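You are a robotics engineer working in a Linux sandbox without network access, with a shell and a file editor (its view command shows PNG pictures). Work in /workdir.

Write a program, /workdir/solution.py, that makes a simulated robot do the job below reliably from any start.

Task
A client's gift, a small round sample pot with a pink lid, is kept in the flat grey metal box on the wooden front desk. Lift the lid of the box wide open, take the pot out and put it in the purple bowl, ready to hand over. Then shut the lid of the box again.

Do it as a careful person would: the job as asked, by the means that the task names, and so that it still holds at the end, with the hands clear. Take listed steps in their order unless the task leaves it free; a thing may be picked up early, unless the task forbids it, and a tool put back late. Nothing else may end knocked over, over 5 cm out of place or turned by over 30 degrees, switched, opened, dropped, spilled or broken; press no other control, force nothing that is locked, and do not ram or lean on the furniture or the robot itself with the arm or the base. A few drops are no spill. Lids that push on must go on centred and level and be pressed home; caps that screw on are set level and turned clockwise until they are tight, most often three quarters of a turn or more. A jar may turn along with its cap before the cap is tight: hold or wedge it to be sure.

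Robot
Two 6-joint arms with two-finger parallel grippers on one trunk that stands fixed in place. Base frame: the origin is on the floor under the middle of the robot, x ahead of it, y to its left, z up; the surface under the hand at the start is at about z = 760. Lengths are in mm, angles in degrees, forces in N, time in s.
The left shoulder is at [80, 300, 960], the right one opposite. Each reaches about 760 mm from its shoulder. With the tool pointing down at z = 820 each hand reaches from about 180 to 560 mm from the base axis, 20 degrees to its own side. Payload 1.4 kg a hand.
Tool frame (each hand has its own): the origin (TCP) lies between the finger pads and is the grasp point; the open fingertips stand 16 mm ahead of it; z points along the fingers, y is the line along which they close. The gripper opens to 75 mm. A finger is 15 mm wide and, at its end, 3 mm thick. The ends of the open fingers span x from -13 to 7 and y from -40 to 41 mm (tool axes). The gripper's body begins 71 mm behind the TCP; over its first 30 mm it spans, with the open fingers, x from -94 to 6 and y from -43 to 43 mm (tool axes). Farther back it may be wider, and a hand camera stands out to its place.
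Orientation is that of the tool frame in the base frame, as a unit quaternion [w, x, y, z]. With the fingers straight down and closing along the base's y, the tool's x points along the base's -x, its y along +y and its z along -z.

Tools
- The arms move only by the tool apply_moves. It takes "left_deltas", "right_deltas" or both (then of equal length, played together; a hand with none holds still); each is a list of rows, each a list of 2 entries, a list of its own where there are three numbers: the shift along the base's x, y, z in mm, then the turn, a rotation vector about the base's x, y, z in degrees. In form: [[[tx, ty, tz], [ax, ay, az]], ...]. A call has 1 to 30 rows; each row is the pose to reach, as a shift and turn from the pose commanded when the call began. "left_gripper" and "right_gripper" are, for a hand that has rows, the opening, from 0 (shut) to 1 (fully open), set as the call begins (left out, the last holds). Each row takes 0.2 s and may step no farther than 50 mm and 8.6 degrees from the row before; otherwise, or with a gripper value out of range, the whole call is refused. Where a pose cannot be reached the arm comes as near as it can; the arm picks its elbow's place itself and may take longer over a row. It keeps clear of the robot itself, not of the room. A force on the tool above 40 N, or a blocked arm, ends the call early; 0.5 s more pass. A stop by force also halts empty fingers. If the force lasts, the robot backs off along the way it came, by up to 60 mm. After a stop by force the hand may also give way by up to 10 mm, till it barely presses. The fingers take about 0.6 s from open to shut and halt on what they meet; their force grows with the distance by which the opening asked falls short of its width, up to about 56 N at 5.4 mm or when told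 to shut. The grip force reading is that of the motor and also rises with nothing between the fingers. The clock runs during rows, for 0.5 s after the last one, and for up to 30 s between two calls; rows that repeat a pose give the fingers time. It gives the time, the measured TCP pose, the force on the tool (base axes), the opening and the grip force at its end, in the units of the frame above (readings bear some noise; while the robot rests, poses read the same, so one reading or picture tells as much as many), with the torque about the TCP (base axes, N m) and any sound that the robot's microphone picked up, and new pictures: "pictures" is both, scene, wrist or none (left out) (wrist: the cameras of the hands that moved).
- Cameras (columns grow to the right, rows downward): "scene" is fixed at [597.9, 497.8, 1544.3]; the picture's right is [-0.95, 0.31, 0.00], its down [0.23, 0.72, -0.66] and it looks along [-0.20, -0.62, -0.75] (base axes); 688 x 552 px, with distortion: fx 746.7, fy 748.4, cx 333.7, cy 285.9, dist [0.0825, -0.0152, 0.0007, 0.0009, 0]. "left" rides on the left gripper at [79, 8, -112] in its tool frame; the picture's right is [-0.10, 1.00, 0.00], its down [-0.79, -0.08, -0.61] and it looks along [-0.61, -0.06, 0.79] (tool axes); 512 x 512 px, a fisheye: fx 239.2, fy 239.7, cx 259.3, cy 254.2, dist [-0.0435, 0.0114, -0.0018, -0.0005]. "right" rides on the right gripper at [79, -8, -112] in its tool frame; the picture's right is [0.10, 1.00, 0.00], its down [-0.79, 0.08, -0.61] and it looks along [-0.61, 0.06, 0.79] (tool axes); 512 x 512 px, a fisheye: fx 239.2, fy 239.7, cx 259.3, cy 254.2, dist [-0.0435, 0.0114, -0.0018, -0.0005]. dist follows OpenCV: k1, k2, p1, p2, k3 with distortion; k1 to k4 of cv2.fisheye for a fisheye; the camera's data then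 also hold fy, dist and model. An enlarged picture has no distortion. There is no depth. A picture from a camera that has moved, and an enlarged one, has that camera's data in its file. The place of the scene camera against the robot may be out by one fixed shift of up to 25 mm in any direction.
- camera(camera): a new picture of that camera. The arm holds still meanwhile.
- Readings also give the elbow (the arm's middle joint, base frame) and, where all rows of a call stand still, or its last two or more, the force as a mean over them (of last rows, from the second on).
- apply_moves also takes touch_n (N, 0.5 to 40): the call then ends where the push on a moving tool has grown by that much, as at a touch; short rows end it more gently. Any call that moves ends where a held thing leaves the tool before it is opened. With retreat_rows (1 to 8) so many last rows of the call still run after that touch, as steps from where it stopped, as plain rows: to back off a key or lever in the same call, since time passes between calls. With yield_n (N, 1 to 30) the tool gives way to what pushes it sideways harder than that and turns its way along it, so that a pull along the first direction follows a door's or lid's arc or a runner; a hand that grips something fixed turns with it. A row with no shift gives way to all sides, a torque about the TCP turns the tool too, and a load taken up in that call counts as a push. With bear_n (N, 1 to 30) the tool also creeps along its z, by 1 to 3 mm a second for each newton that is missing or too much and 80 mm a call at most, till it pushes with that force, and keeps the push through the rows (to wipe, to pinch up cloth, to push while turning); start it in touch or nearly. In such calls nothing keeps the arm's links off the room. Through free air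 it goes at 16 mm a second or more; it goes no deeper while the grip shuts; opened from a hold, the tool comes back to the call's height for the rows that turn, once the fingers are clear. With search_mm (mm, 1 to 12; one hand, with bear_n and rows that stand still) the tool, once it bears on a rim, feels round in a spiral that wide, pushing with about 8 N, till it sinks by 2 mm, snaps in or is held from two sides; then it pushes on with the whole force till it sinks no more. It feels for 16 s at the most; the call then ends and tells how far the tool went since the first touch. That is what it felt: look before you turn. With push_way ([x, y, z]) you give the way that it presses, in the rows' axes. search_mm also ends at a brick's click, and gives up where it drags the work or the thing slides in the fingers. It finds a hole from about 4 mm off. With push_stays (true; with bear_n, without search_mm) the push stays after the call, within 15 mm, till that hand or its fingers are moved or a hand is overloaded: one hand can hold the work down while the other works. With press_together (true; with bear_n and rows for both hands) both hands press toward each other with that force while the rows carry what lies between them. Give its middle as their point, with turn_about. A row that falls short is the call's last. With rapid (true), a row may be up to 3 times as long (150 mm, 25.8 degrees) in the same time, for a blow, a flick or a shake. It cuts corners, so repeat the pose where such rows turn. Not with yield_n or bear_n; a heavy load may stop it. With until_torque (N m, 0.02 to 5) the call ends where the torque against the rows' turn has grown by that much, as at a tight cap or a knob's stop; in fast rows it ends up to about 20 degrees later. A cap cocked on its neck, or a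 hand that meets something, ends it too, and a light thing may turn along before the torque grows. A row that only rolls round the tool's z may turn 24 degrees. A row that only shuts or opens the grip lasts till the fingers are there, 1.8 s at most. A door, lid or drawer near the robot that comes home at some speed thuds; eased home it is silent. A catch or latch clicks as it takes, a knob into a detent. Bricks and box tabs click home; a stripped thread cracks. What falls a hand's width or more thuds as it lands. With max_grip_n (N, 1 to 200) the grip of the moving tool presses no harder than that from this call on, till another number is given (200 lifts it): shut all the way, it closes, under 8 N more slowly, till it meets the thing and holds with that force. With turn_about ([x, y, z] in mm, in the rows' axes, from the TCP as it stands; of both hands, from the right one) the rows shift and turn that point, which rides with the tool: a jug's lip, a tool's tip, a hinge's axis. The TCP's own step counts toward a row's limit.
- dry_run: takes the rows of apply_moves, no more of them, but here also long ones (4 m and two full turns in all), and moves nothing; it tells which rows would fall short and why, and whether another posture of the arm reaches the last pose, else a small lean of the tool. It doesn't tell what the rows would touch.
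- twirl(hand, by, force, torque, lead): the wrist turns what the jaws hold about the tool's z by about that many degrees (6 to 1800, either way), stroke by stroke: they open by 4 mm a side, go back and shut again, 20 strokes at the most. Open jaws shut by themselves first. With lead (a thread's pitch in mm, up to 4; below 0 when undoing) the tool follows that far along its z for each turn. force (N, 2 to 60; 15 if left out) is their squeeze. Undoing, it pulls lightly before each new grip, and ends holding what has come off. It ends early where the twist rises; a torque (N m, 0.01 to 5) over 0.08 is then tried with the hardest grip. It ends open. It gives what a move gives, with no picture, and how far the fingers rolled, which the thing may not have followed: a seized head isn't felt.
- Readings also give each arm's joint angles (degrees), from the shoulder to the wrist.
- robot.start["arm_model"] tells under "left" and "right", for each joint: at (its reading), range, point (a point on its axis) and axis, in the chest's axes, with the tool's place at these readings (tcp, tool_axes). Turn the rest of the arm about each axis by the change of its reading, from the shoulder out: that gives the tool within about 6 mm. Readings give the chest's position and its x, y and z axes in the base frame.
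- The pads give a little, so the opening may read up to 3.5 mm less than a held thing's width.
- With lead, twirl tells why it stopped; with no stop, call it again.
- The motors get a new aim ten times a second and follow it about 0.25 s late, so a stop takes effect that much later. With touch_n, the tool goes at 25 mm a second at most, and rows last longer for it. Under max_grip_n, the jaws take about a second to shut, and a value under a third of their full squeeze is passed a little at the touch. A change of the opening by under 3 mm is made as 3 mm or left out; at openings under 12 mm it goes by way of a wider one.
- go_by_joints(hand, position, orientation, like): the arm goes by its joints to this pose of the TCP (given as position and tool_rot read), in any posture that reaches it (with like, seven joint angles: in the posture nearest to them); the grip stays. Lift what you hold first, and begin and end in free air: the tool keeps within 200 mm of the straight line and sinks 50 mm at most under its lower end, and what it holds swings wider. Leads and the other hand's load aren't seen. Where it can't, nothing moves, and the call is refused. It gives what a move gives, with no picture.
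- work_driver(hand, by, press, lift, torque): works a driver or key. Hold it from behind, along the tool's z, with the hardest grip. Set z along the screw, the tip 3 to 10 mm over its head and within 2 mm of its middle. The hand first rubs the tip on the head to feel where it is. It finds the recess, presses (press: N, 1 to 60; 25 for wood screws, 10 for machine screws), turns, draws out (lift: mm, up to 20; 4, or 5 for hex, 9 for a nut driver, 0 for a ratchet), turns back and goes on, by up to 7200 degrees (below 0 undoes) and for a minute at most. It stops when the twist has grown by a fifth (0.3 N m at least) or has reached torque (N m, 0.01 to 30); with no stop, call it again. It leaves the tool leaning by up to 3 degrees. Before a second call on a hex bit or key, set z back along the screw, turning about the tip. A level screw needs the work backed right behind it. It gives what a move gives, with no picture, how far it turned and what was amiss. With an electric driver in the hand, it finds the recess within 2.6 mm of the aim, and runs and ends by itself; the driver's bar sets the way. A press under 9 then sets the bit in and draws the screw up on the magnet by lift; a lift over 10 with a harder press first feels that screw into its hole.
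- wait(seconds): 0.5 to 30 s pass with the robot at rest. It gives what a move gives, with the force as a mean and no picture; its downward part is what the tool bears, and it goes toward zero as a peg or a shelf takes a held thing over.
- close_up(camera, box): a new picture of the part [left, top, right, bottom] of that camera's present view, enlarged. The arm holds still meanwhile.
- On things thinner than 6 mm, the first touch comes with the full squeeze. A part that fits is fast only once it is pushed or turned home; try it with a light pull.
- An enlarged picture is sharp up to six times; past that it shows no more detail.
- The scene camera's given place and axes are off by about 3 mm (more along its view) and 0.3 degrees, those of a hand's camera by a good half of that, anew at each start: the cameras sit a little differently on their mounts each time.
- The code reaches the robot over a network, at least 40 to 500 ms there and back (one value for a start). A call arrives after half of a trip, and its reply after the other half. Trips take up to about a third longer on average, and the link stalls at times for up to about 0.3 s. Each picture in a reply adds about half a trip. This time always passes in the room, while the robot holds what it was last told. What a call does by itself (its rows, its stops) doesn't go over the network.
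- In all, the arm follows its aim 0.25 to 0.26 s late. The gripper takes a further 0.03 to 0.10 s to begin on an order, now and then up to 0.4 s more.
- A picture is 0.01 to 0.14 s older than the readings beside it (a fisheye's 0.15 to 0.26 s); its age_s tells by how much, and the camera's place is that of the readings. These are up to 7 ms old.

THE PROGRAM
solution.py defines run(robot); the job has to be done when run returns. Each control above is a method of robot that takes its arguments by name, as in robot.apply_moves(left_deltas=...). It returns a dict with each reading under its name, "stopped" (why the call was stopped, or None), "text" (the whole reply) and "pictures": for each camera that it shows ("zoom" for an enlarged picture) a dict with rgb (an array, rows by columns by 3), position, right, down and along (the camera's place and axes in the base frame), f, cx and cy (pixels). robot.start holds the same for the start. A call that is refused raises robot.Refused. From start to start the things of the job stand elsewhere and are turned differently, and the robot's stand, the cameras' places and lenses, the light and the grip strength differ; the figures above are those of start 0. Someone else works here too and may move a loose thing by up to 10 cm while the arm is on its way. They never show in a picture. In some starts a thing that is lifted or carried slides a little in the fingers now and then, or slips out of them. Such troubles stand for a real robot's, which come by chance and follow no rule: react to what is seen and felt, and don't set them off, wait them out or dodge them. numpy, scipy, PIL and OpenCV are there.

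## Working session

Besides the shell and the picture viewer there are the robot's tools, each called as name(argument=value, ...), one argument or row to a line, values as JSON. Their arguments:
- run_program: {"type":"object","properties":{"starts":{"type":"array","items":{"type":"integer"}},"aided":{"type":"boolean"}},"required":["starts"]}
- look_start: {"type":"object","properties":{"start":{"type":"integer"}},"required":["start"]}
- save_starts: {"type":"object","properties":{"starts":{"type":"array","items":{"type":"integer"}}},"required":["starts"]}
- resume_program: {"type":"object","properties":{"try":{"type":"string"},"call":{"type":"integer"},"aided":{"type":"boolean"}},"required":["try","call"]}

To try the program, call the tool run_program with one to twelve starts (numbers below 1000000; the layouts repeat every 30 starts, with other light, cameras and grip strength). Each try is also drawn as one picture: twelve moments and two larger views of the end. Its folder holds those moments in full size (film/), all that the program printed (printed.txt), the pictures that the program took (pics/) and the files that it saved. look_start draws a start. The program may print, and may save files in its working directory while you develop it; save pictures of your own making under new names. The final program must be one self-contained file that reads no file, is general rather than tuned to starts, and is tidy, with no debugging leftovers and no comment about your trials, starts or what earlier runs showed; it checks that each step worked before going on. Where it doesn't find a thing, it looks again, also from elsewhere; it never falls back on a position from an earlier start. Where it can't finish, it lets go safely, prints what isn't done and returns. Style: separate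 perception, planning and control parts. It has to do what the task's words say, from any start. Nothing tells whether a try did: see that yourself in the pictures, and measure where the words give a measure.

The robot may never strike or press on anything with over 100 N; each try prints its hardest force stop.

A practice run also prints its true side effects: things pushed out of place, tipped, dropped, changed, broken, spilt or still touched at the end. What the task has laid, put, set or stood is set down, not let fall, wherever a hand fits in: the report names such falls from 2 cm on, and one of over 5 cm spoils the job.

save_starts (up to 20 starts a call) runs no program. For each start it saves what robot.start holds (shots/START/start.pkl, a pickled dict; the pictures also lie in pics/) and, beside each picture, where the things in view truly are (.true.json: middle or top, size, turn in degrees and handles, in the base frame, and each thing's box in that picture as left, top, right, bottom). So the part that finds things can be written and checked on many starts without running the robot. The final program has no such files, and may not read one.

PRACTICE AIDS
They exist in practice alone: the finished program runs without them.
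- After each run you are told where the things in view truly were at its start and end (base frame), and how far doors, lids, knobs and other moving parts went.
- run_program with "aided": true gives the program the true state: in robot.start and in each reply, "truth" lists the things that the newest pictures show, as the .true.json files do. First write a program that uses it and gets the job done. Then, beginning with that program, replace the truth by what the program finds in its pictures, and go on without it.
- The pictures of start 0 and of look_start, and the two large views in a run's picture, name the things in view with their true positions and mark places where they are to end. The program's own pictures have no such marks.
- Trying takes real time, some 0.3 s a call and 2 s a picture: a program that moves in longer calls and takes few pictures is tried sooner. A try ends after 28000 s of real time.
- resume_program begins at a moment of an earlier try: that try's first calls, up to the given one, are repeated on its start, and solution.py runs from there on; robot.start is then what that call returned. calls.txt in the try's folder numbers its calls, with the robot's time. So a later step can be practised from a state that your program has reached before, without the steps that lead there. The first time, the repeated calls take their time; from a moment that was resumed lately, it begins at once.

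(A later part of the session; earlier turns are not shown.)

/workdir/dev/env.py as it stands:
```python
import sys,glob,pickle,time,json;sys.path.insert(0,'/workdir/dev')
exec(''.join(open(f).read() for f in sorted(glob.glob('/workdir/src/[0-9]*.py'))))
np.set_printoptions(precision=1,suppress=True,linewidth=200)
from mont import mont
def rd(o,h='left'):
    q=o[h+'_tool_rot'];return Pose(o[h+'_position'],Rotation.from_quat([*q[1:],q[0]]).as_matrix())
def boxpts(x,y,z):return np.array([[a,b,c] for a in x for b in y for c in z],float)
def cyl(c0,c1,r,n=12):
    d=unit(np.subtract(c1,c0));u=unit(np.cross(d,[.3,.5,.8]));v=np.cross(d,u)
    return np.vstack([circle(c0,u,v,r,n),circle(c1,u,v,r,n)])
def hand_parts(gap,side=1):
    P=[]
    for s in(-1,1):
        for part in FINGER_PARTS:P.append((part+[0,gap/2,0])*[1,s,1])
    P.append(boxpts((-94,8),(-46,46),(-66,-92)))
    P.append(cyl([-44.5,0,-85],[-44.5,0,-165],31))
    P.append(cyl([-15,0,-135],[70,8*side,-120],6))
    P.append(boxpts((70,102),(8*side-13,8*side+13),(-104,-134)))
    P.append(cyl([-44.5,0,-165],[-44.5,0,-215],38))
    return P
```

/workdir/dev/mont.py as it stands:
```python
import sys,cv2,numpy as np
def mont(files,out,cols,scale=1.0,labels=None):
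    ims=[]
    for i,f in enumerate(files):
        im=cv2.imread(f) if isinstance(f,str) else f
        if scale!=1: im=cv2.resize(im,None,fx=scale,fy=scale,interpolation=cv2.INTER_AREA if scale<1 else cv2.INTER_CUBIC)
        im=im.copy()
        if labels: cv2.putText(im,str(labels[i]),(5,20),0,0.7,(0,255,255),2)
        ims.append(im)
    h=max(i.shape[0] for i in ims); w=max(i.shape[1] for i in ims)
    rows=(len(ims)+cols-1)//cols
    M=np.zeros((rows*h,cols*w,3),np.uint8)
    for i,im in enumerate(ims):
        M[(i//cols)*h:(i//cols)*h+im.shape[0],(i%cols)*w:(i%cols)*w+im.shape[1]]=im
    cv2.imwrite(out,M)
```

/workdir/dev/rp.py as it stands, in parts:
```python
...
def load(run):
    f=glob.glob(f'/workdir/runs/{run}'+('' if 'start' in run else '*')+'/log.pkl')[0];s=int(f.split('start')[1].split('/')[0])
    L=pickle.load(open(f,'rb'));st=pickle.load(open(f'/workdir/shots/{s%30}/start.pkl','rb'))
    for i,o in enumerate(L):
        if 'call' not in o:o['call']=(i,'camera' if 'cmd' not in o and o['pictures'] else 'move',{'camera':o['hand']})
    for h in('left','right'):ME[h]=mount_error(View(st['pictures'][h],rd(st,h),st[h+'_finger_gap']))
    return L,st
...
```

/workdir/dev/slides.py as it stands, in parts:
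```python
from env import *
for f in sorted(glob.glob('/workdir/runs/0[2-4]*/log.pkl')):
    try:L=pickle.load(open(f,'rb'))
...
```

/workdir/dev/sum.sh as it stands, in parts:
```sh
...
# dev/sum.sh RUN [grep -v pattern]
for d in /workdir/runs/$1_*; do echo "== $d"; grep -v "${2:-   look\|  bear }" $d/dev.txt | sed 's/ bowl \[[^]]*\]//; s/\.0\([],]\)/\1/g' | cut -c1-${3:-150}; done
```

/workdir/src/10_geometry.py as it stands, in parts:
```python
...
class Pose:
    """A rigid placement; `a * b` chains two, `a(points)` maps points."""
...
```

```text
truly, parts that move: cash box lid turns from 0 (shut) to 105 (open) degrees: -0 at the start, -0 to 105 on the way, -0 at the end; receipt printer feed button slides from 0 (shut) to 2 (open) mm: -0 at the start, -0 to -0 on the way, -0 at the end; receipt printer paper lid turns from 0 (shut) to 95 (open) degrees: -0 at the start, -0 to -0 on the way, -0 at the end; aroma diffuser power switch turns from -7 (shut) to 7 (open) degrees: -7 at the start, -7 to -7 on the way, -7 at the end; aroma diffuser lid turns from 0 (shut) to 100 (open) degrees: -0 at the start, -0 to -0 on the way, -0 at the end; front desk right top drawer slides from 0 (shut) to 343 (open) mm: 0 at the start, 0 to 0 on the way, 0 at the end; front desk left top drawer slides from 0 (shut) to 343 (open) mm: 0 at the start, 0 to 0 on the way, 0 at the end; card reader enter key slides from 0 (shut) to 2 (open) mm: -0 at the start, -0 to -0 on the way, -0 at the end
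Trouble: the pot slipped out of the fingers

start 108: the program ran to its end; ended at 760 s after 438 calls; force stops 0; side effects: none; picture: runs/046_start108/film.png
truly, at the start (base frame, mm): cash box lid middle [528.0, 121.0, 836.0], turned to -0.0 degrees (shut 0.0, open 105.0); mask bowl middle [532.0, -207.0, 788.0], turned 173.0 degrees; gift card middle [420.0, -310.0, 760.0], turned -100.0 degrees; body tape measure middle [416.0, 350.0, 768.0], turned -180.0 degrees; tube of hand cream middle [520.0, 350.0, 825.0], turned -100.0 degrees; cash box middle [530.0, 121.0, 786.0], turned -90.0 degrees; receipt printer feed button middle [649.0, -325.0, 891.0], slid to -0.0 (shut 0.0, open 2.0); card reader middle [534.0, 88.0, 804.0], turned 180.0 degrees; dust cloth middle [462.0, 548.0, 763.0], its own corners [[372.0, 660.0, 763.0], [349.0, 464.0, 764.0], [546.0, 440.0, 764.0], [569.0, 636.0, 764.0]], 100% lying open; receipt printer middle [720.0, -280.0, 824.0], turned -90.0 degrees; receipt printer paper lid middle [745.0, -280.0, 879.0], turned to -0.0 degrees (shut 0.0, open 95.0); aroma diffuser power switch middle [625.0, -546.0, 786.0], turned to -7.0 degrees (shut -7.0, open 7.0); aroma diffuser lid middle [703.0, -520.0, 879.0], turned to -0.0 degrees (shut 0.0, open 100.0); aroma diffuser middle [696.0, -520.0, 815.0], turned -90.0 degrees; tissue box middle [770.0, 320.0, 796.0], turned -88.0 degrees
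truly, at the end (base frame, mm): cash box lid middle [527.0, 125.0, 836.0], turned to -0.0 degrees (shut 0.0, open 105.0); sample pot of cream middle [569.0, -13.0, 769.0], turned 157.0 degrees; mask bowl middle [548.0, -116.0, 788.0], turned 175.0 degrees; tube of hand cream middle [520.0, 350.0, 825.0], turned -100.0 degrees; body tape measure middle [416.0, 350.0, 768.0], turned -180.0 degrees; gift card middle [420.0, -310.0, 760.0], turned -100.0 degrees; receipt printer feed button middle [649.0, -325.0, 891.0], slid to -0.0 (shut 0.0, open 2.0); dust cloth middle [462.0, 548.0, 763.0], its own corners [[372.0, 660.0, 763.0], [349.0, 464.0, 764.0], [546.0, 440.0, 764.0], [569.0, 636.0, 764.0]], 100% lying open; cash box middle [529.0, 124.0, 786.0], turned -91.0 degrees; card reader middle [532.0, 93.0, 799.0], turned 178.0 degrees; receipt printer paper lid middle [745.0, -280.0, 879.0], turned to -0.0 degrees (shut 0.0, open 95.0); receipt printer middle [720.0, -280.0, 824.0], turned -90.0 degrees; jar of night cream middle [746.0, 348.0, 1185.0], turned -75.0 degrees; aroma diffuser power switch middle [625.0, -546.0, 786.0], turned to -7.0 degrees (shut -7.0, open 7.0); aroma diffuser lid middle [703.0, -520.0, 879.0], turned to -0.0 degrees (shut 0.0, open 100.0); tube of foot balm middle [733.0, -339.0, 1225.0], turned -85.0 degrees
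truly, parts that move: cash box lid turns from 0 (shut) to 105 (open) degrees: -0 at the start, -0 to 105 on the way, -0 at the end; receipt printer feed button slides from 0 (shut) to 2 (open) mm: -0 at the start, -0 to -0 on the way, -0 at the end; receipt printer paper lid turns from 0 (shut) to 95 (open) degrees: -0 at the start, -0 to -0 on the way, -0 at the end; aroma diffuser power switch turns from -7 (shut) to 7 (open) degrees: -7 at the start, -7 to -7 on the way, -7 at the end; aroma diffuser lid turns from 0 (shut) to 100 (open) degrees: -0 at the start, -0 to -0 on the way, -0 at the end; front desk right top drawer slides from 0 (shut) to 343 (open) mm: 0 at the start, 0 to 0 on the way, 0 at the end; front desk left top drawer slides from 0 (shut) to 343 (open) mm: 0 at the start, 0 to 0 on the way, 0 at the end; card reader enter key slides from 0 (shut) to 2 (open) mm: -0 at the start, -0 to -0 on the way, -0 at the end
Trouble: the pot slipped out of the fingers
Trouble: the hand can't get at the pot
Trouble: the hand can't get at the pot
Trouble: the hand can't get at the pot
Trouble: the hand can't get at the pot
Trouble: the hand can't get at the pot
Not done: the pot isn't in the bowl.

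start 109: the program ran to its end; ended at 734 s after 482 calls; force stops 0; side effects: none; picture: runs/046_start109/film.png
truly, at the start (base frame, mm): cash box lid middle [528.0, 171.0, 836.0], turned to -0.0 degrees (shut 0.0, open 105.0); mask bowl middle [478.0, -142.0, 788.0], turned -119.0 degrees; gift card middle [420.0, -260.0, 760.0], turned -100.0 degrees; body tape measure middle [416.0, 400.0, 768.0], turned -180.0 degrees; tube of hand cream middle [520.0, 400.0, 825.0], turned -100.0 degrees; cash box middle [530.0, 171.0, 786.0], turned -90.0 degrees; card reader middle [534.0, 138.0, 804.0], turned 180.0 degrees; receipt printer feed button middle [649.0, -275.0, 891.0], slid to -0.0 (shut 0.0, open 2.0); aroma diffuser power switch middle [625.0, -496.0, 786.0], turned to -7.0 degrees (shut -7.0, open 7.0); dust cloth middle [462.0, 598.0, 763.0], its own corners [[372.0, 710.0, 763.0], [349.0, 514.0, 764.0], [546.0, 490.0, 764.0], [569.0, 686.0, 764.0]], 100% lying open; receipt printer middle [720.0, -230.0, 824.0], turned -90.0 degrees; aroma diffuser lid middle [703.0, -470.0, 879.0], turned to -0.0 degrees (shut 0.0, open 100.0); aroma diffuser middle [696.0, -470.0, 815.0], turned -90.0 degrees; receipt printer paper lid middle [745.0, -230.0, 879.0], turned to -0.0 degrees (shut 0.0, open 95.0); front desk left top drawer middle [490.0, 540.0, 621.0], slid to 0.0 (shut 0.0, open 343.0); tissue box middle [770.0, 370.0, 796.0], turned -88.0 degrees
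truly, at the end (base frame, mm): cash box lid middle [528.0, 174.0, 836.0], turned to -0.0 degrees (shut 0.0, open 105.0); sample pot of cream middle [457.0, 13.0, 769.0], turned 169.0 degrees; mask bowl middle [467.0, -152.0, 788.0], turned -122.0 degrees; gift card middle [420.0, -260.0, 760.0], turned -100.0 degrees; body tape measure middle [416.0, 400.0, 768.0], turned -180.0 degrees; tube of hand cream middle [520.0, 400.0, 825.0], turned -100.0 degrees; cash box middle [530.0, 174.0, 786.0], turned -91.0 degrees; card reader middle [533.0, 142.0, 799.0], turned 178.0 degrees; aroma diffuser power switch middle [625.0, -496.0, 786.0], turned to -7.0 degrees (shut -7.0, open 7.0); dust cloth middle [462.0, 598.0, 763.0], its own corners [[372.0, 710.0, 763.0], [349.0, 514.0, 764.0], [546.0, 490.0, 764.0], [569.0, 686.0, 764.0]], 100% lying open; aroma diffuser lid middle [703.0, -470.0, 879.0], turned to -0.0 degrees (shut 0.0, open 100.0); receipt printer middle [720.0, -230.0, 824.0], turned -90.0 degrees; receipt printer paper lid middle [745.0, -230.0, 879.0], turned to -0.0 degrees (shut 0.0, open 95.0); front desk right top drawer middle [490.0, -400.0, 621.0], slid to 0.0 (shut 0.0, open 343.0); aroma diffuser middle [696.0, -470.0, 815.0], turned -90.0 degrees; jar of sugar scrub middle [748.0, 317.0, 1185.0], turned -74.0 degrees
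truly, parts that move: cash box lid turns from 0 (shut) to 105 (open) degrees: -0 at the start, -0 to 105 on the way, -0 at the end; receipt printer feed button slides from 0 (shut) to 2 (open) mm: -0 at the start, -0 to -0 on the way, -0 at the end; aroma diffuser power switch turns from -7 (shut) to 7 (open) degrees: -7 at the start, -7 to -7 on the way, -7 at the end; aroma diffuser lid turns from 0 (shut) to 100 (open) degrees: -0 at the start, -0 to -0 on the way, -0 at the end; receipt printer paper lid turns from 0 (shut) to 95 (open) degrees: -0 at the start, -0 to -0 on the way, -0 at the end; front desk left top drawer slides from 0 (shut) to 343 (open) mm: 0 at the start, 0 to 0 on the way, 0 at the end; front desk right top drawer slides from 0 (shut) to 343 (open) mm: 0 at the start, 0 to 0 on the way, 0 at the end; front desk right second drawer slides from 0 (shut) to 343 (open) mm: 0 at the start, 0 to 0 on the way, 0 at the end
Trouble: the pot slipped out of the fingers
Trouble: the pot doesn't show under the fingers
Trouble: the fingers missed the pot
Trouble: the pot isn't where it was
Trouble: the fingers missed the pot
Trouble: the pot isn't where it was
Not done: the pot isn't in the bowl.

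start 110: the program ran to its end; ended at 592 s after 445 calls; force stops 0; side effects: none; picture: runs/046_start110/film.png
truly, at the start (base frame, mm): cash box lid middle [478.0, 171.0, 836.0], turned to -0.0 degrees (shut 0.0, open 105.0); mask bowl middle [512.0, -46.0, 788.0], turned -11.0 degrees; gift card middle [370.0, -260.0, 760.0], turned -100.0 degrees; tube of hand cream middle [470.0, 400.0, 825.0], turned -100.0 degrees; body tape measure middle [366.0, 400.0, 768.0], turned -180.0 degrees; cash box middle [480.0, 171.0, 786.0], turned -90.0 degrees; receipt printer feed button middle [599.0, -275.0, 891.0], slid to -0.0 (shut 0.0, open 2.0); card reader middle [484.0, 138.0, 804.0], turned 180.0 degrees; aroma diffuser power switch middle [575.0, -496.0, 786.0], turned to -7.0 degrees (shut -7.0, open 7.0); receipt printer middle [670.0, -230.0, 824.0], turned -90.0 degrees; receipt printer paper lid middle [695.0, -230.0, 879.0], turned to -0.0 degrees (shut 0.0, open 95.0); aroma diffuser lid middle [653.0, -470.0, 879.0], turned to -0.0 degrees (shut 0.0, open 100.0); aroma diffuser middle [646.0, -470.0, 815.0], turned -90.0 degrees; dust cloth middle [412.0, 598.0, 763.0], its own corners [[322.0, 710.0, 763.0], [299.0, 514.0, 764.0], [496.0, 490.0, 764.0], [519.0, 686.0, 764.0]], 100% lying open; tissue box middle [720.0, 370.0, 796.0], turned -88.0 degrees; jar of sugar scrub middle [698.0, 317.0, 1185.0], turned -74.0 degrees
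truly, at the end (base frame, mm): cash box lid middle [478.0, 174.0, 836.0], turned to -0.0 degrees (shut 0.0, open 105.0); sample pot of cream middle [511.0, 32.0, 769.0], turned -133.0 degrees; mask bowl middle [512.0, -48.0, 788.0], turned -10.0 degrees; tube of hand cream middle [470.0, 400.0, 825.0], turned -100.0 degrees; receipt printer feed button middle [599.0, -275.0, 891.0], slid to -0.0 (shut 0.0, open 2.0); gift card middle [370.0, -260.0, 760.0], turned -100.0 degrees; body tape measure middle [366.0, 400.0, 768.0], turned -180.0 degrees; cash box middle [480.0, 174.0, 786.0], turned -91.0 degrees; card reader middle [483.0, 143.0, 799.0], turned 178.0 degrees; receipt printer paper lid middle [695.0, -230.0, 879.0], turned to -0.0 degrees (shut 0.0, open 95.0); aroma diffuser lid middle [653.0, -470.0, 879.0], turned to -0.0 degrees (shut 0.0, open 100.0); receipt printer middle [670.0, -230.0, 824.0], turned -90.0 degrees; aroma diffuser power switch middle [575.0, -496.0, 786.0], turned to -7.0 degrees (shut -7.0, open 7.0); dust cloth middle [412.0, 598.0, 763.0], its own corners [[322.0, 710.0, 763.0], [299.0, 514.0, 764.0], [496.0, 490.0, 764.0], [519.0, 686.0, 764.0]], 100% lying open; jar of sugar scrub middle [698.0, 317.0, 1185.0], turned -74.0 degrees; tube of foot balm middle [683.0, -289.0, 1225.0], turned -85.0 degrees
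truly, parts that move: cash box lid turns from 0 (shut) to 105 (open) degrees: -0 at the start, -0 to 105 on the way, -0 at the end; receipt printer feed button slides from 0 (shut) to 2 (open) mm: -0 at the start, -0 to -0 on the way, -0 at the end; aroma diffuser power switch turns from -7 (shut) to 7 (open) degrees: -7 at the start, -7 to -7 on the way, -7 at the end; receipt printer paper lid turns from 0 (shut) to 95 (open) degrees: -0 at the start, -0 to -0 on the way, -0 at the end; aroma diffuser lid turns from 0 (shut) to 100 (open) degrees: -0 at the start, -0 to -0 on the way, -0 at the end; front desk right second drawer slides from 0 (shut) to 343 (open) mm: 0 at the start, 0 to 0 on the way, 0 at the end; front desk right top drawer slides from 0 (shut) to 343 (open) mm: 0 at the start, 0 to 0 on the way, 0 at the end; front desk left top drawer slides from 0 (shut) to 343 (open) mm: 0 at the start, 0 to 0 on the way, 0 at the end
Trouble: the fingers missed the pot
Trouble: the fingers missed the pot
Trouble: the pot slipped out of the fingers
Trouble: the pot isn't where it was
Trouble: the hand can't get at the pot
Trouble: the pot isn't where it was
Not done: the pot isn't in the bowl.

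start 111: the program ran to its end; ended at 348 s after 271 calls; force stops 0; side effects: none; picture: runs/046_start111/film.png
truly, at the start (base frame, mm): cash box lid middle [478.0, 71.0, 836.0], turned to -0.0 degrees (shut 0.0, open 105.0); mask bowl middle [477.0, -273.0, 788.0], turned 73.0 degrees; tube of hand cream middle [470.0, 300.0, 825.0], turned -100.0 degrees; body tape measure middle [366.0, 300.0, 768.0], turned -180.0 degrees; gift card middle [370.0, -360.0, 760.0], turned -100.0 degrees; receipt printer feed button middle [599.0, -375.0, 891.0], slid to -0.0 (shut 0.0, open 2.0); dust cloth middle [412.0, 498.0, 763.0], its own corners [[322.0, 610.0, 763.0], [299.0, 414.0, 764.0], [496.0, 390.0, 764.0], [519.0, 586.0, 764.0]], 100% lying open; cash box middle [480.0, 71.0, 786.0], turned -90.0 degrees; receipt printer middle [670.0, -330.0, 824.0], turned -90.0 degrees; receipt printer paper lid middle [695.0, -330.0, 879.0], turned to -0.0 degrees (shut 0.0, open 95.0); card reader middle [484.0, 38.0, 804.0], turned 180.0 degrees; tissue box middle [720.0, 270.0, 796.0], turned -88.0 degrees; aroma diffuser power switch middle [575.0, -596.0, 786.0], turned to -7.0 degrees (shut -7.0, open 7.0); aroma diffuser lid middle [653.0, -570.0, 879.0], turned to -0.0 degrees (shut 0.0, open 100.0); aroma diffuser middle [646.0, -570.0, 815.0], turned -90.0 degrees; tube of foot balm middle [683.0, -389.0, 1225.0], turned -85.0 degrees
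truly, at the end (base frame, mm): cash box lid middle [478.0, 74.0, 836.0], turned to -0.0 degrees (shut 0.0, open 105.0); sample pot of cream middle [481.0, -278.0, 779.0], turned -177.0 degrees; mask bowl middle [476.0, -274.0, 788.0], turned 74.0 degrees; tube of hand cream middle [470.0, 300.0, 825.0], turned -100.0 degrees; body tape measure middle [366.0, 300.0, 768.0], turned -180.0 degrees; gift card middle [370.0, -360.0, 760.0], turned -100.0 degrees; receipt printer feed button middle [599.0, -375.0, 891.0], slid to -0.0 (shut 0.0, open 2.0); dust cloth middle [412.0, 498.0, 763.0], its own corners [[322.0, 610.0, 763.0], [299.0, 414.0, 764.0], [496.0, 390.0, 764.0], [519.0, 586.0, 764.0]], 100% lying open; receipt printer paper lid middle [695.0, -330.0, 879.0], turned to -0.0 degrees (shut 0.0, open 95.0); cash box middle [480.0, 74.0, 786.0], turned -91.0 degrees; jar of night cream middle [696.0, 298.0, 1185.0], turned -75.0 degrees; receipt printer middle [670.0, -330.0, 824.0], turned -90.0 degrees; jar of night cream middle [697.0, 378.0, 1185.0], turned -83.0 degrees; lid of the jar of night cream middle [696.0, 298.0, 1208.0], turned -75.0 degrees; jar of sugar scrub middle [698.0, 217.0, 1185.0], turned -74.0 degrees; lid of the jar of night cream middle [697.0, 378.0, 1208.0], turned -83.0 degrees
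truly, parts that move: cash box lid turns from 0 (shut) to 105 (open) degrees: -0 at the start, -0 to 105 on the way, -0 at the end; receipt printer feed button slides from 0 (shut) to 2 (open) mm: -0 at the start, -0 to -0 on the way, -0 at the end; receipt printer paper lid turns from 0 (shut) to 95 (open) degrees: -0 at the start, -0 to -0 on the way, -0 at the end; aroma diffuser power switch turns from -7 (shut) to 7 (open) degrees: -7 at the start, -7 to -7 on the way, -7 at the end; aroma diffuser lid turns from 0 (shut) to 100 (open) degrees: -0 at the start, -0 to -0 on the way, -0 at the end; front desk right top drawer slides from 0 (shut) to 343 (open) mm: 0 at the start, 0 to 0 on the way, 0 at the end; front desk left top drawer slides from 0 (shut) to 343 (open) mm: 0 at the start, 0 to 0 on the way, 0 at the end; card reader five key slides from 0 (shut) to 2 (open) mm: -0 at the start, -0 to -0 on the way, -0 at the end
Trouble: the pot slipped out of the fingers
```

```bash
cd /workdir/dev && cat > drops.py <<'E'
from env import *
def T(o,n):
    for x in o.get('truth',[]):
        if x['name']==n:return x
for d in sorted(glob.glob('/workdir/runs/%s_*'%sys.argv[1])):
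    L=pickle.load(open(d+'/log.pkl','rb'));print('==',d.split('/')[-1])
    last=None
    for i,o in enumerate(L):
        b=T(o,'mask bowl')
        if b and (last is None or np.abs(np.subtract(b['centre'],last)).max()>3):
            e=o.get('est',{}).get('right');print('   bowl',i+1,o['tag'],b['centre'],'' if e is None else ('hand',e[0],'cam',Pose(*e)([86,0,-118])));last=b['centre']
    for l in open(d+'/dev.txt'):
        if 'DROP' in l or 'pick FAILED' in l or ' grip 0' in l or 'set_down FAILED' in l:
            import re
            l=re.sub(r' lid \S+ piv',' piv',l);l=re.sub(r' off \[[^]]*\]| gaps.*|Trouble| t=\d+|\.0(?=[],])','',l.rstrip());print(l[:170])
E
python3 drops.py 046 | sed 's/array//g'
```

```text
== 046_start102
   bowl 1 find_box [462.0, -107.0, 788.0] ('hand', ([ 397.3, -301.3,  884.6]), 'cam', ([ 311.1, -301.6, 1002.4]))
   bowl 9 brace_box [430.0, -148.0, 788.0] ('hand', ([466.9, -58.5, 917.7]), 'cam', ([ 377.6, -134.3, 1004.9]))
   bowl 10 brace_box [423.0, -158.0, 788.0] ('hand', ([468.3, -43.4, 867.7]), 'cam', ([ 379.4, -119.9,  954.7]))
 122   grip 0 elbow 47 axes z [ 5.7  3.2 -7.6] tip-pot [-0.1 -1.4 10.5]
 128   grip 0 elbow 106 axes z [ 5.2  1.7 -8.3] tip-pot [21.4 17.1 85.3]
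DROP 0.61 [ -73.  -163.1  104.4] piv [616, 124, 814] pot [429, -86, 769] tilt 0 bowl [423, -158, 788]
 187 pick FAILED ("the pot isn't where it was") piv [616, 124, 814] pot [429, -86, 769] tilt 0 bowl [423, -158, 788]
 247 pick FAILED ("the pot doesn't show under the fingers") piv [616, 124, 814] pot [429, -86, 769] tilt 0 bowl [423, -158, 788]
 307 pick FAILED ("the pot doesn't show under the fingers") piv [616, 124, 814] pot [429, -86, 769] tilt 0 bowl [423, -158, 788]
 364 pick FAILED ("the pot isn't where it was") piv [616, 124, 814] pot [429, -86, 769] tilt 0 bowl [423, -158, 788]
 421 pick FAILED ("the pot isn't where it was") piv [616, 124, 814] pot [429, -86, 769] tilt 0 bowl [423, -158, 788]
== 046_start103
   bowl 1 find_box [382.0, -56.0, 788.0] ('hand', ([ 398.1, -299.7,  885.5]), 'cam', ([ 311.4, -299.9, 1003. ]))
 126   grip 0 elbow 51 axes z [ 5.1  4.2 -7.5] tip-pot [ 1.1 -1.5  9.5]
 132   grip 0 elbow 100 axes z [ 4.5  3.6 -8.2] tip-pot [ -4.  -33.4  59. ]
DROP 0.43 [-56.6 -90.   93.6] piv [567, 173, 814] pot [420, 78, 779] tilt 88 bowl [382, -56, 788]
 164 pick FAILED ("the hand can't get at the pot") piv [567, 173, 814] pot [420, 78, 779] tilt 88 bowl [382, -56, 788]
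 195 pick FAILED ("the hand can't get at the pot") piv [567, 173, 814] pot [420, 78, 779] tilt 88 bowl [382, -56, 788]
 225 pick FAILED ("the hand can't get at the pot") piv [567, 173, 814] pot [420, 78, 779] tilt 88 bowl [382, -56, 788]
 255 pick FAILED ("the hand can't get at the pot") piv [567, 173, 814] pot [420, 78, 779] tilt 88 bowl [382, -56, 788]
 285 pick FAILED ("the hand can't get at the pot") piv [567, 173, 814] pot [420, 78, 779] tilt 88 bowl [382, -56, 788]
== 046_start104
   bowl 1 find_box [542.0, -114.0, 788.0] ('hand', ([ 397.7, -300.8,  885. ]), 'cam', ([ 311.2, -301.7, 1002.7]))
   bowl 10 brace_box [480.0, -86.0, 788.0] ('hand', ([481.2, -38.2, 865.6]), 'cam', ([ 396. , -119.3,  952.1]))
 123   grip 0 elbow 49 axes z [ 5.7  3.4 -7.5] tip-pot [ 1.9 -1.6  8.9]
 129   grip 0 elbow 80 axes z [ 5.5  1.3 -8.2] tip-pot [ 22.4 -34.8  65.7]
DROP 0.41 [-32.9 -73.1  98.9] piv [616, 123, 814] pot [472, 46, 779] tilt 88 bowl [480, -86, 788]
 168 pick FAILED ("the pot isn't where it was") piv [616, 123, 814] pot [472, 46, 779] tilt 88 bowl [480, -86, 788]
 206 pick FAILED ("the pot isn't where it was") piv [616, 123, 814] pot [472, 46, 779] tilt 88 bowl [480, -86, 788]
 243 pick FAILED ("the pot isn't where it was") piv [616, 123, 814] pot [472, 46, 779] tilt 88 bowl [480, -86, 788]
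 280 pick FAILED ("the pot isn't where it was") piv [616, 123, 814] pot [472, 46, 779] tilt 88 bowl [480, -86, 788]
 318 pick FAILED ("the pot isn't where it was") piv [616, 123, 814] pot [472, 46, 779] tilt 88 bowl [480, -86, 788]
== 046_start105
   bowl 1 find_box [434.0, -158.0, 788.0] ('hand', ([ 397.8, -302.9,  884.7]), 'cam', ([ 311.3, -302. , 1002.4]))
 113   grip 0 elbow 43 axes z [ 4.4  2.6 -8.6] tip-pot [-0.4 -0.6 10.7]
 119   grip 0 elbow 105 axes z [ 4.7  1.4 -8.7] tip-pot [  2.8 -15.6  72.3]
DROP 0.63 [ -38.2 -169.9  103.8] piv [566, 122, 814] pot [443, -66, 775] tilt 88 bowl [434, -158, 788]
 190   grip 0 elbow 74 axes z [  0.1   0.6 -10. ] tip-pot [ 1.1  1.9 -3.5]
== 046_start106
   bowl 1 find_box [482.0, -84.0, 788.0] ('hand', ([ 398.3, -302.7,  883.5]), 'cam', ([ 311.8, -301.8, 1001.2]))
   bowl 9 brace_box [482.0, -92.0, 788.0] ('hand', ([427.9, -49.9, 915.9]), 'cam', ([ 343.8, -131.7, 1002.9]))
   bowl 10 brace_box [480.0, -154.0, 788.0] ('hand', ([427.1, -37.6, 867.4]), 'cam', ([ 343.1, -119.7,  954.2]))
 117   grip 0 elbow 48 axes z [ 4.4  2.6 -8.6] tip-pot [-1.1  2.4  7.7]
 123   grip 0 elbow 98 axes z [ 4.6  0.8 -8.8] tip-pot [ 12.5 -11.7  73.4]
DROP 0.69 [ -11.7 -181.   103.4] piv [567, 122, 814] pot [462, -74, 775] tilt 88 bowl [480, -154, 788]
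 192   grip 0 elbow 53 axes z [ -0.2  -0.3 -10. ] tip-pot [ 4.9  0.8 -2. ]
== 046_start107
   bowl 1 find_box [473.0, -229.0, 788.0] ('hand', ([ 399. , -299.5,  884.6]), 'cam', ([ 312.3, -299.5, 1002.1]))
 116   grip 0 elbow 48 axes z [ 3.7  1.5 -9.2] tip-pot [-0.3  0.9  8.1]
 122   grip 0 elbow 92 axes z [ 4.2  0.9 -9. ] tip-pot [ 19.6 -61.1  19.4]
DROP 0.32 [-17.3 -79.2 104.8] piv [566, 72, 814] pot [449, -11, 833] tilt 8 bowl [473, -229, 788]
 169   grip 0 elbow 49 axes z [ 1.4 -0.2 -9.9] tip-pot [-3.5  3.3  4.3]
== 046_start108
   bowl 1 find_box [532.0, -207.0, 788.0] ('hand', ([ 397.9, -300.2,  885. ]), 'cam', ([ 311.4, -301.3, 1002.7]))
   bowl 138 pot_is_in_bowl [543.0, -146.0, 788.0] ('hand', ([ 553.8, -196.4,  909.1]), 'cam', ([ 442.3, -221.5, 1000.1]))
   bowl 139 pot_is_in_bowl [548.0, -116.0, 788.0] ('hand', ([ 526.9, -207.4,  885.4]), 'cam', ([ 422. , -271.8,  963.9]))
 119   grip 0 elbow 50 axes z [ 5.1  3.8 -7.7] tip-pot [2.2 0.2 8.5]
 125   grip 0 elbow 85 axes z [ 5.3  1.8 -8.3] tip-pot [-40.1 -33.9  78.8]
DROP 0.38 [  -9.5 -108.7  103.8] piv [615, 123, 814] pot [569, -13, 769] tilt 0 bowl [532, -207, 788]
 179 pick FAILED ("the hand can't get at the pot") piv [615, 123, 814] pot [569, -13, 769] tilt 0 bowl [548, -116, 788]
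 230 pick FAILED ("the hand can't get at the pot") piv [615, 123, 814] pot [569, -13, 769] tilt 0 bowl [548, -116, 788]
 281 pick FAILED ("the hand can't get at the pot") piv [615, 123, 814] pot [569, -13, 769] tilt 0 bowl [548, -116, 788]
 333 pick FAILED ("the hand can't get at the pot") piv [615, 123, 814] pot [569, -13, 769] tilt 0 bowl [548, -116, 788]
 384 pick FAILED ("the hand can't get at the pot") piv [615, 123, 814] pot [569, -13, 769] tilt 0 bowl [548, -116, 788]
== 046_start109
   bowl 1 find_box [478.0, -142.0, 788.0] ('hand', ([ 397.5, -300.3,  884.5]), 'cam', ([ 311. , -301. , 1002.2]))
   bowl 193 withdraw [469.0, -151.0, 788.0] ('hand', ([515.9, -84. , 784. ]), 'cam', ([ 415.4, -126.7,  880.9]))
 117   grip 0 elbow 49 axes z [ 5.5  5.  -6.7] tip-pot [-1.   2.2  9.8]
 123   grip 0 elbow 103 axes z [ 6.1  2.6 -7.5] tip-pot [-30.   21.1  49.5]
DROP 0.44 [ -32.7 -133.7   87.4] piv [617, 173, 814] pot [527, -48, 769] tilt 0 bowl [477, -145, 788]
 190 pick FAILED ("the pot doesn't show under the fingers") piv [617, 173, 814] pot [457, 13, 769] tilt 0 bowl [477, -145, 788]
 263 pick FAILED ('the fingers missed the pot') piv [617, 173, 814] pot [457, 13, 769] tilt 0 bowl [467, -152, 788]
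 310 pick FAILED ("the pot isn't where it was") piv [617, 173, 814] pot [457, 13, 769] tilt 0 bowl [467, -152, 788]
 383 pick FAILED ('the fingers missed the pot') piv [617, 173, 814] pot [457, 13, 769] tilt 0 bowl [467, -152, 788]
 430 pick FAILED ("the pot isn't where it was") piv [617, 173, 814] pot [457, 13, 769] tilt 0 bowl [467, -152, 788]
== 046_start110
   bowl 1 find_box [512.0, -46.0, 788.0] ('hand', ([ 399.2, -298.2,  884.8]), 'cam', ([ 312.3, -299.4, 1002.1]))
 135 pick FAILED ('the fingers missed the pot') piv [566, 173, 814] pot [460, 197, 804] tilt 15 bowl [512, -46, 788]
 177 pick FAILED ('the fingers missed the pot') piv [566, 173, 814] pot [460, 197, 804] tilt 15 bowl [512, -46, 788]
 213   grip 0 elbow 43 axes z [ 5.1  3.8 -7.7] tip-pot [2.2 1.  8.9]
 219   grip 0 elbow 79 axes z [ 5.   2.5 -8.3] tip-pot [-20.    5.5  74.6]
DROP 0.54 [   1.9 -106.8  100.6] piv [566, 173, 814] pot [511, 32, 769] tilt 180 bowl [512, -48, 788]
 282 pick FAILED ("the pot isn't where it was") piv [566, 173, 814] pot [511, 32, 769] tilt 180 bowl [512, -48, 788]
 331 pick FAILED ("the hand can't get at the pot") piv [566, 173, 814] pot [511, 32, 769] tilt 180 bowl [512, -48, 788]
 390 pick FAILED ("the pot isn't where it was") piv [566, 173, 814] pot [511, 32, 769] tilt 180 bowl [512, -48, 788]
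== 046_start111
   bowl 1 find_box [477.0, -273.0, 788.0] ('hand', ([ 397.4, -300.4,  884.4]), 'cam', ([ 310.9, -301.3, 1002.1]))
 130   grip 0 elbow 52 axes z [ 4.5  1.6 -8.8] tip-pot [ 1.  -3.5 11.6]
 136   grip 0 elbow 101 axes z [ 4.6  0.4 -8.9] tip-pot [  1.3 -34.4  78.7]
DROP 0.51 [ -15.3 -162.9  103.7] piv [566, 73, 814] pot [477, -111, 775] tilt 88 bowl [477, -273, 788]
 205   grip 0 elbow 61 axes z [-0.   1.1 -9.9] tip-pot [-2.5  0.1 -3. ]
```

```bash
cd /workdir && grep -v "  bear \|fit_pot None" runs/046_start110/dev.txt | sed 's/ bowl \[[^]]*\]//; s/\.0\([],]\)/\1/g' | awk '$1>=108 && $1<=214' | cut -c1-150
```

```text
 108   fit_pot [2.2 2.3 1.1] [-4.1  0.2  9.1] share 0.96 cpu 0.3
 109 pot_in_box t=133 lid 105.0 piv [566, 173, 814] off [-3.6 -3.5 -0.1] pot [460, 197, 804] tilt 15 gaps 74.9 0.0
 112   look [-0.8 -6.   3.  -0.9  1.2  1. ] maha 1.9 share 0.75
 114   fit_bowl [-3.2  2.6  1.7] [-0.1 -0.1 10. ] share 0.46 cpu 0.7
 117   look [ 2.9 -4.8  3.5 -1.1  1.1  0.5] maha 2.1 share 0.72
 120   follow_pot [0.5 0.6 0.8] [-1.1  2.5  9.6] share 0.88 cpu 0.5
 122   nudge [ -1.   2.   9. -16.  -0.  -4.] [ -2.   3.   5. -20.  -2.  -1.] [ 3.8  2.9 -2.6]
 123   nudge [ 1. -1.  3.  4.  2. -4.] [ 2. -0.  6. -2.  2. -2.] [-1.9 -0.7 -3.3]
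 124   nudge [-1. -1. -3.  6.  0. -2.] [-1.  1. -1.  3. -1. -0.] [ 0.6 -1.5 -0.9]
 127   follow_pot [ 2.3 -0.9  0.8] [-1.1  2.5  9.6] share 0.85 cpu 0.5
 128   nudge [-2. -1. -0.  2. -1. -3.] [-0.  1. -1.  7.  0. -4.] [-0.6 -2.3 -1.3]
 129   nudge [-1. -2.  1. -5. -1.  1.] [-2. -2.  3. -2. -1. -2.] [ 1.6 -1.1  0.7]
 130   nudge [ 0.  0. -1. -3. -0.  2.] [ 0.  2. -6.  2.  0.  1.] [0.4 1.1 1. ]
 131   nudge [ 0. 14.  0.  0.  0.  0.] [ 0. 13. -6. -0. -1. -0.] [-0.4 -0.  -9.9]
 132   nudge [0. 9. 0. 0. 0. 0.] [  0.  16. -13.   6.   2.   2.] [-0.2 -0.8 -9.8]
 133   nudge [0. 3. 0. 0. 0. 0.] [-0. -0.  4. -3. -2. -1.] [-0.6 -0.1 -1.8]
 134   nudge [0. 3. 0. 0. 0. 0.] [ 1.  1. 17. -9.  1.  0.] [ -2.8  -3.1 -10.1]
 135   nudge [ -0. -44.  -0.  -0.  -0.  -0.] [ -0. -32.   1.   0.   1.   0.] [ 4.5  5.6 33.8]
 135 pick FAILED Trouble('the fingers missed the pot') t=166 lid 105.0 piv [566, 173, 814] off [-3.8 -2.7 -0.1] pot [460, 197, 804] tilt 15 gaps 74.9 
 141 withdraw t=177 lid 105.0 piv [566, 173, 814] off [-3.8 -2.7 -0.1] pot [460, 197, 804] tilt 15 gaps 74.9 68.6
 145   look [ 2.1 -1.2  1.6  0.2  0.   0.3] maha 0.9 share 0.82
 145 find_box t=180 lid 105.0 piv [566, 173, 814] off [-4.1 -2.4 -0.2] pot [460, 197, 804] tilt 15 gaps 74.9 68.6
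 148   look [-1.9 -0.5  0.2  0.1  0.2 -0.2] maha 0.7 share 0.80
 149   fit_pot [1.9 1.9 1.4] [-3.9  0.2  9.2] share 0.95 cpu 0.3
 150 pot_in_box t=188 lid 105.0 piv [566, 173, 814] off [-3.9 -2.2 -0.3] pot [460, 197, 804] tilt 15 gaps 74.9 68.6
 153   look [ 1.7  1.2 -0.9  0.3  0.   0. ] maha 0.6 share 0.77
 155   fit_bowl [-4.4  2.2  2.3] [-0.1 -0.  10. ] share 0.44 cpu 0.8
 158   look [ 2.  -5.8  2.4 -0.4  0.5  0.8] maha 1.7 share 0.90
 161   follow_pot [-0.3 -0.3  1. ] [-0.9  2.3  9.7] share 0.85 cpu 0.5
 163   nudge [-2. -2. 22. -8.  0. -6.] [-1.  6. 22.  1. -1. -3.] [ -5.1  -9.7 -22.1]
 164   nudge [-0. -8. -1. -9.  1. -3.] [  0.  -4.   3. -16.  -1.  -4.] [3.3 4.9 6.4]
 165   nudge [-0. -4. -4.  6.  2.  1.] [-1. -2.  2.  3.  1.  2.] [-0.3 -2.   0. ]
 168   follow_pot [ 3.  -2.4  1.9] [-0.9  2.3  9.7] share 0.82 cpu 0.5
 169   nudge [ -4.   3. -13.   9.  -2.  -3.] [ -3.  -1. -33.  18.  -1.  -1.] [ 6.5  3.  18.5]
 170   nudge [-1.  3. 20. -9. -1. -1.] [ -1.   0.  27. -11.  -1.  -1.] [ -2.6  -5.9 -15.7]
 171   nudge [ 1.  3. -7.  2. -0. -0.] [ -0.   2. -17.   9.  -1.  -1.] [1.8 2.5 7.2]
 172   nudge [ 0. 17.  0.  0.  0.  0.] [ 1. 13.  7. -5.  2. -0.] [ -2.3  -3.2 -18. ]
 173   nudge [0. 7. 0. 0. 0. 0.] [-0.  8. -1.  1. -2. -1.] [-1.3 -1.5 -8.7]
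 174   nudge [0. 3. 0. 0. 0. 0.] [ 1.  4. -9.  4.  2.  1.] [0.7 0.9 0.3]
 175   nudge [0. 3. 0. 0. 0. 0.] [-0.  6. -7.  8. -1. -0.] [-0.8 -1.4 -3.6]
 176   nudge [0. 2. 0. 0. 0. 0.] [  0.   1.  14. -11.   1.  -0.] [-1.4 -1.5 -7.6]
 177   nudge [ -0. -44.  -0.  -0.  -0.  -0.] [  0. -35.   7.  -3.   0.  -1.] [ 3.8  5.2 33.6]
 177 pick FAILED Trouble('the fingers missed the pot') t=225 lid 105.0 piv [566, 173, 814] off [-4.3 -2.5 -0.2] pot [460, 197, 804] tilt 15 gaps 74.9 
 183 withdraw t=236 lid 105.0 piv [566, 173, 814] off [-4.3 -2.5 -0.2] pot [460, 197, 804] tilt 15 gaps 74.9 68.6
 187   look [ 2.  -0.3  0.9  0.  -0.1  0.2] maha 0.7 share 0.82
 187 find_box t=239 lid 105.0 piv [566, 173, 814] off [-4.5 -2.3 -0.3] pot [460, 197, 804] tilt 15 gaps 74.9 68.6
 190   look [-3.3 -0.4  0.2  0.1  0.1 -0.1] maha 1.0 share 0.93
 191   fit_pot [1.3 1.7 1.7] [-3.7  0.5  9.3] share 0.94 cpu 0.3
 192 pot_in_box t=247 lid 105.0 piv [566, 173, 814] off [-4.1 -2.3 -0.3] pot [460, 197, 804] tilt 15 gaps 74.9 68.6
 195   look [ 0.9  2.8 -1.1  0.1  0.1 -0.4] maha 0.8 share 0.77
 197   fit_bowl [-3.5  2.2  1.3] [-0.1 -0.  10. ] share 0.46 cpu 0.8
 200   look [ 1.  -2.5  3.4 -0.7  0.9  0.1] maha 1.5 share 0.71
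 203   follow_pot [0.5 1.  0.8] [-1.1  2.5  9.6] share 0.88 cpu 0.5
 205   nudge [-3.  7.  3. -8. -2. -5.] [ -5.   6.   3. -12.  -4.  -1.] [ 4.3 -0.8 -6.4]
 208   follow_pot [ 2.4 -1.3 -0.1] [-1.1  2.5  9.6] share 0.84 cpu 0.6
 209   nudge [-2. -6. 13. -8.  0. -7.] [-2. -1.  3. -3. -1. -1.] [ 1.4 -0.8 -0.1]
 210   nudge [-0. -5. 10. -5.  1. -5.] [ 0.  3.  5. -2.  1. -7.] [-0.5 -1.9 -5.3]
 211   nudge [ 0. 11.  0.  0.  0.  0.] [-1.  2.  9. -8. -0.  0.] [-0.1 -1.3 -6.1]
 212   nudge [0. 8. 0. 0. 0. 0.] [ 1.  8.  2. -1.  0.  0.] [-1.8 -1.3 -9.2]
 213   nudge [0. 3. 0. 0. 0. 0.] [-1.  6. -3.  3. -0.  0.] [-0.3 -1.5 -4.9]
 213   grip 0 elbow 43 axes z [ 5.1  3.8 -7.7] tip-pot [2.2 1.  8.9]
```

```bash
cd /workdir && ls && ls src dev old && wc -l src/* old/final_037.py solution.py && cat dev/mk.sh
```

```text
__pycache__
dev
old
pics
runs
shots
solution.py
src
start0
dev:
a.png
ba.npy
ba.py
bench.pkl
bench.py
bench_make.py
cover.py
drops.py
e1.py
e10.py
e11.py
e12.py
e13.py
e14.py
e15.py
e16.py
e17.py
e18.py
e19.py
e2.py
e20.py
e21.py
e22.py
e23.py
e24.py
e3.py
e4.py
e5.py
e6.py
e7.py
e8.py
e9.py
env.py
err.pkl
fit_err.py
fitbox.py
fr.py
grid.py
kin.py
lib0.py
lib1.py
lib2.py
m1.png
m2.png
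mk.sh
mont.py
o1.txt
o2.txt
out.txt
ov.py
potfeat.pkl
potfit.py
potneg.py
potseq.py
probe.py
prof.py
q.py
reach.py
reach2.py
reach3.py
rel.py
rp.py
search2.py
search3.py
show.py
slide.py
slides.py
stiff.py
sum.sh
t1.py
tab.py
tr.py
vA.py
vB.py
vC.py
wrap.py

old:
final_037.py
src_025
src_031
src_033
src_037
src_043
src_v1
src_v2
v3

src:
00_head.py
10_geometry.py
15_kinematics.py
20_view.py
25_edges.py
30_box.py
35_things.py
40_survey.py
50_plans.py
60_arm.py
70_job.py
    33 src/00_head.py
    88 src/10_geometry.py
    52 src/15_kinematics.py
    84 src/20_view.py
   177 src/25_edges.py
   119 src/30_box.py
   126 src/35_things.py
   100 src/40_survey.py
   171 src/50_plans.py
   172 src/60_arm.py
   484 src/70_job.py
  1562 old/final_037.py
  1700 solution.py
  4868 total
#!/bin/bash
# dev/mk.sh [extra]: sources + logging (+ an experiment) -> solution.py;  dev/mk.sh final: sources only
cd /workdir
if [ "$1" = final ]; then cat src/[0-9]*.py > solution.py; else cat src/[0-9]*.py ${1:+dev/$1.py} dev/wrap.py > solution.py; fi
python3 -m py_compile solution.py && echo ok
```

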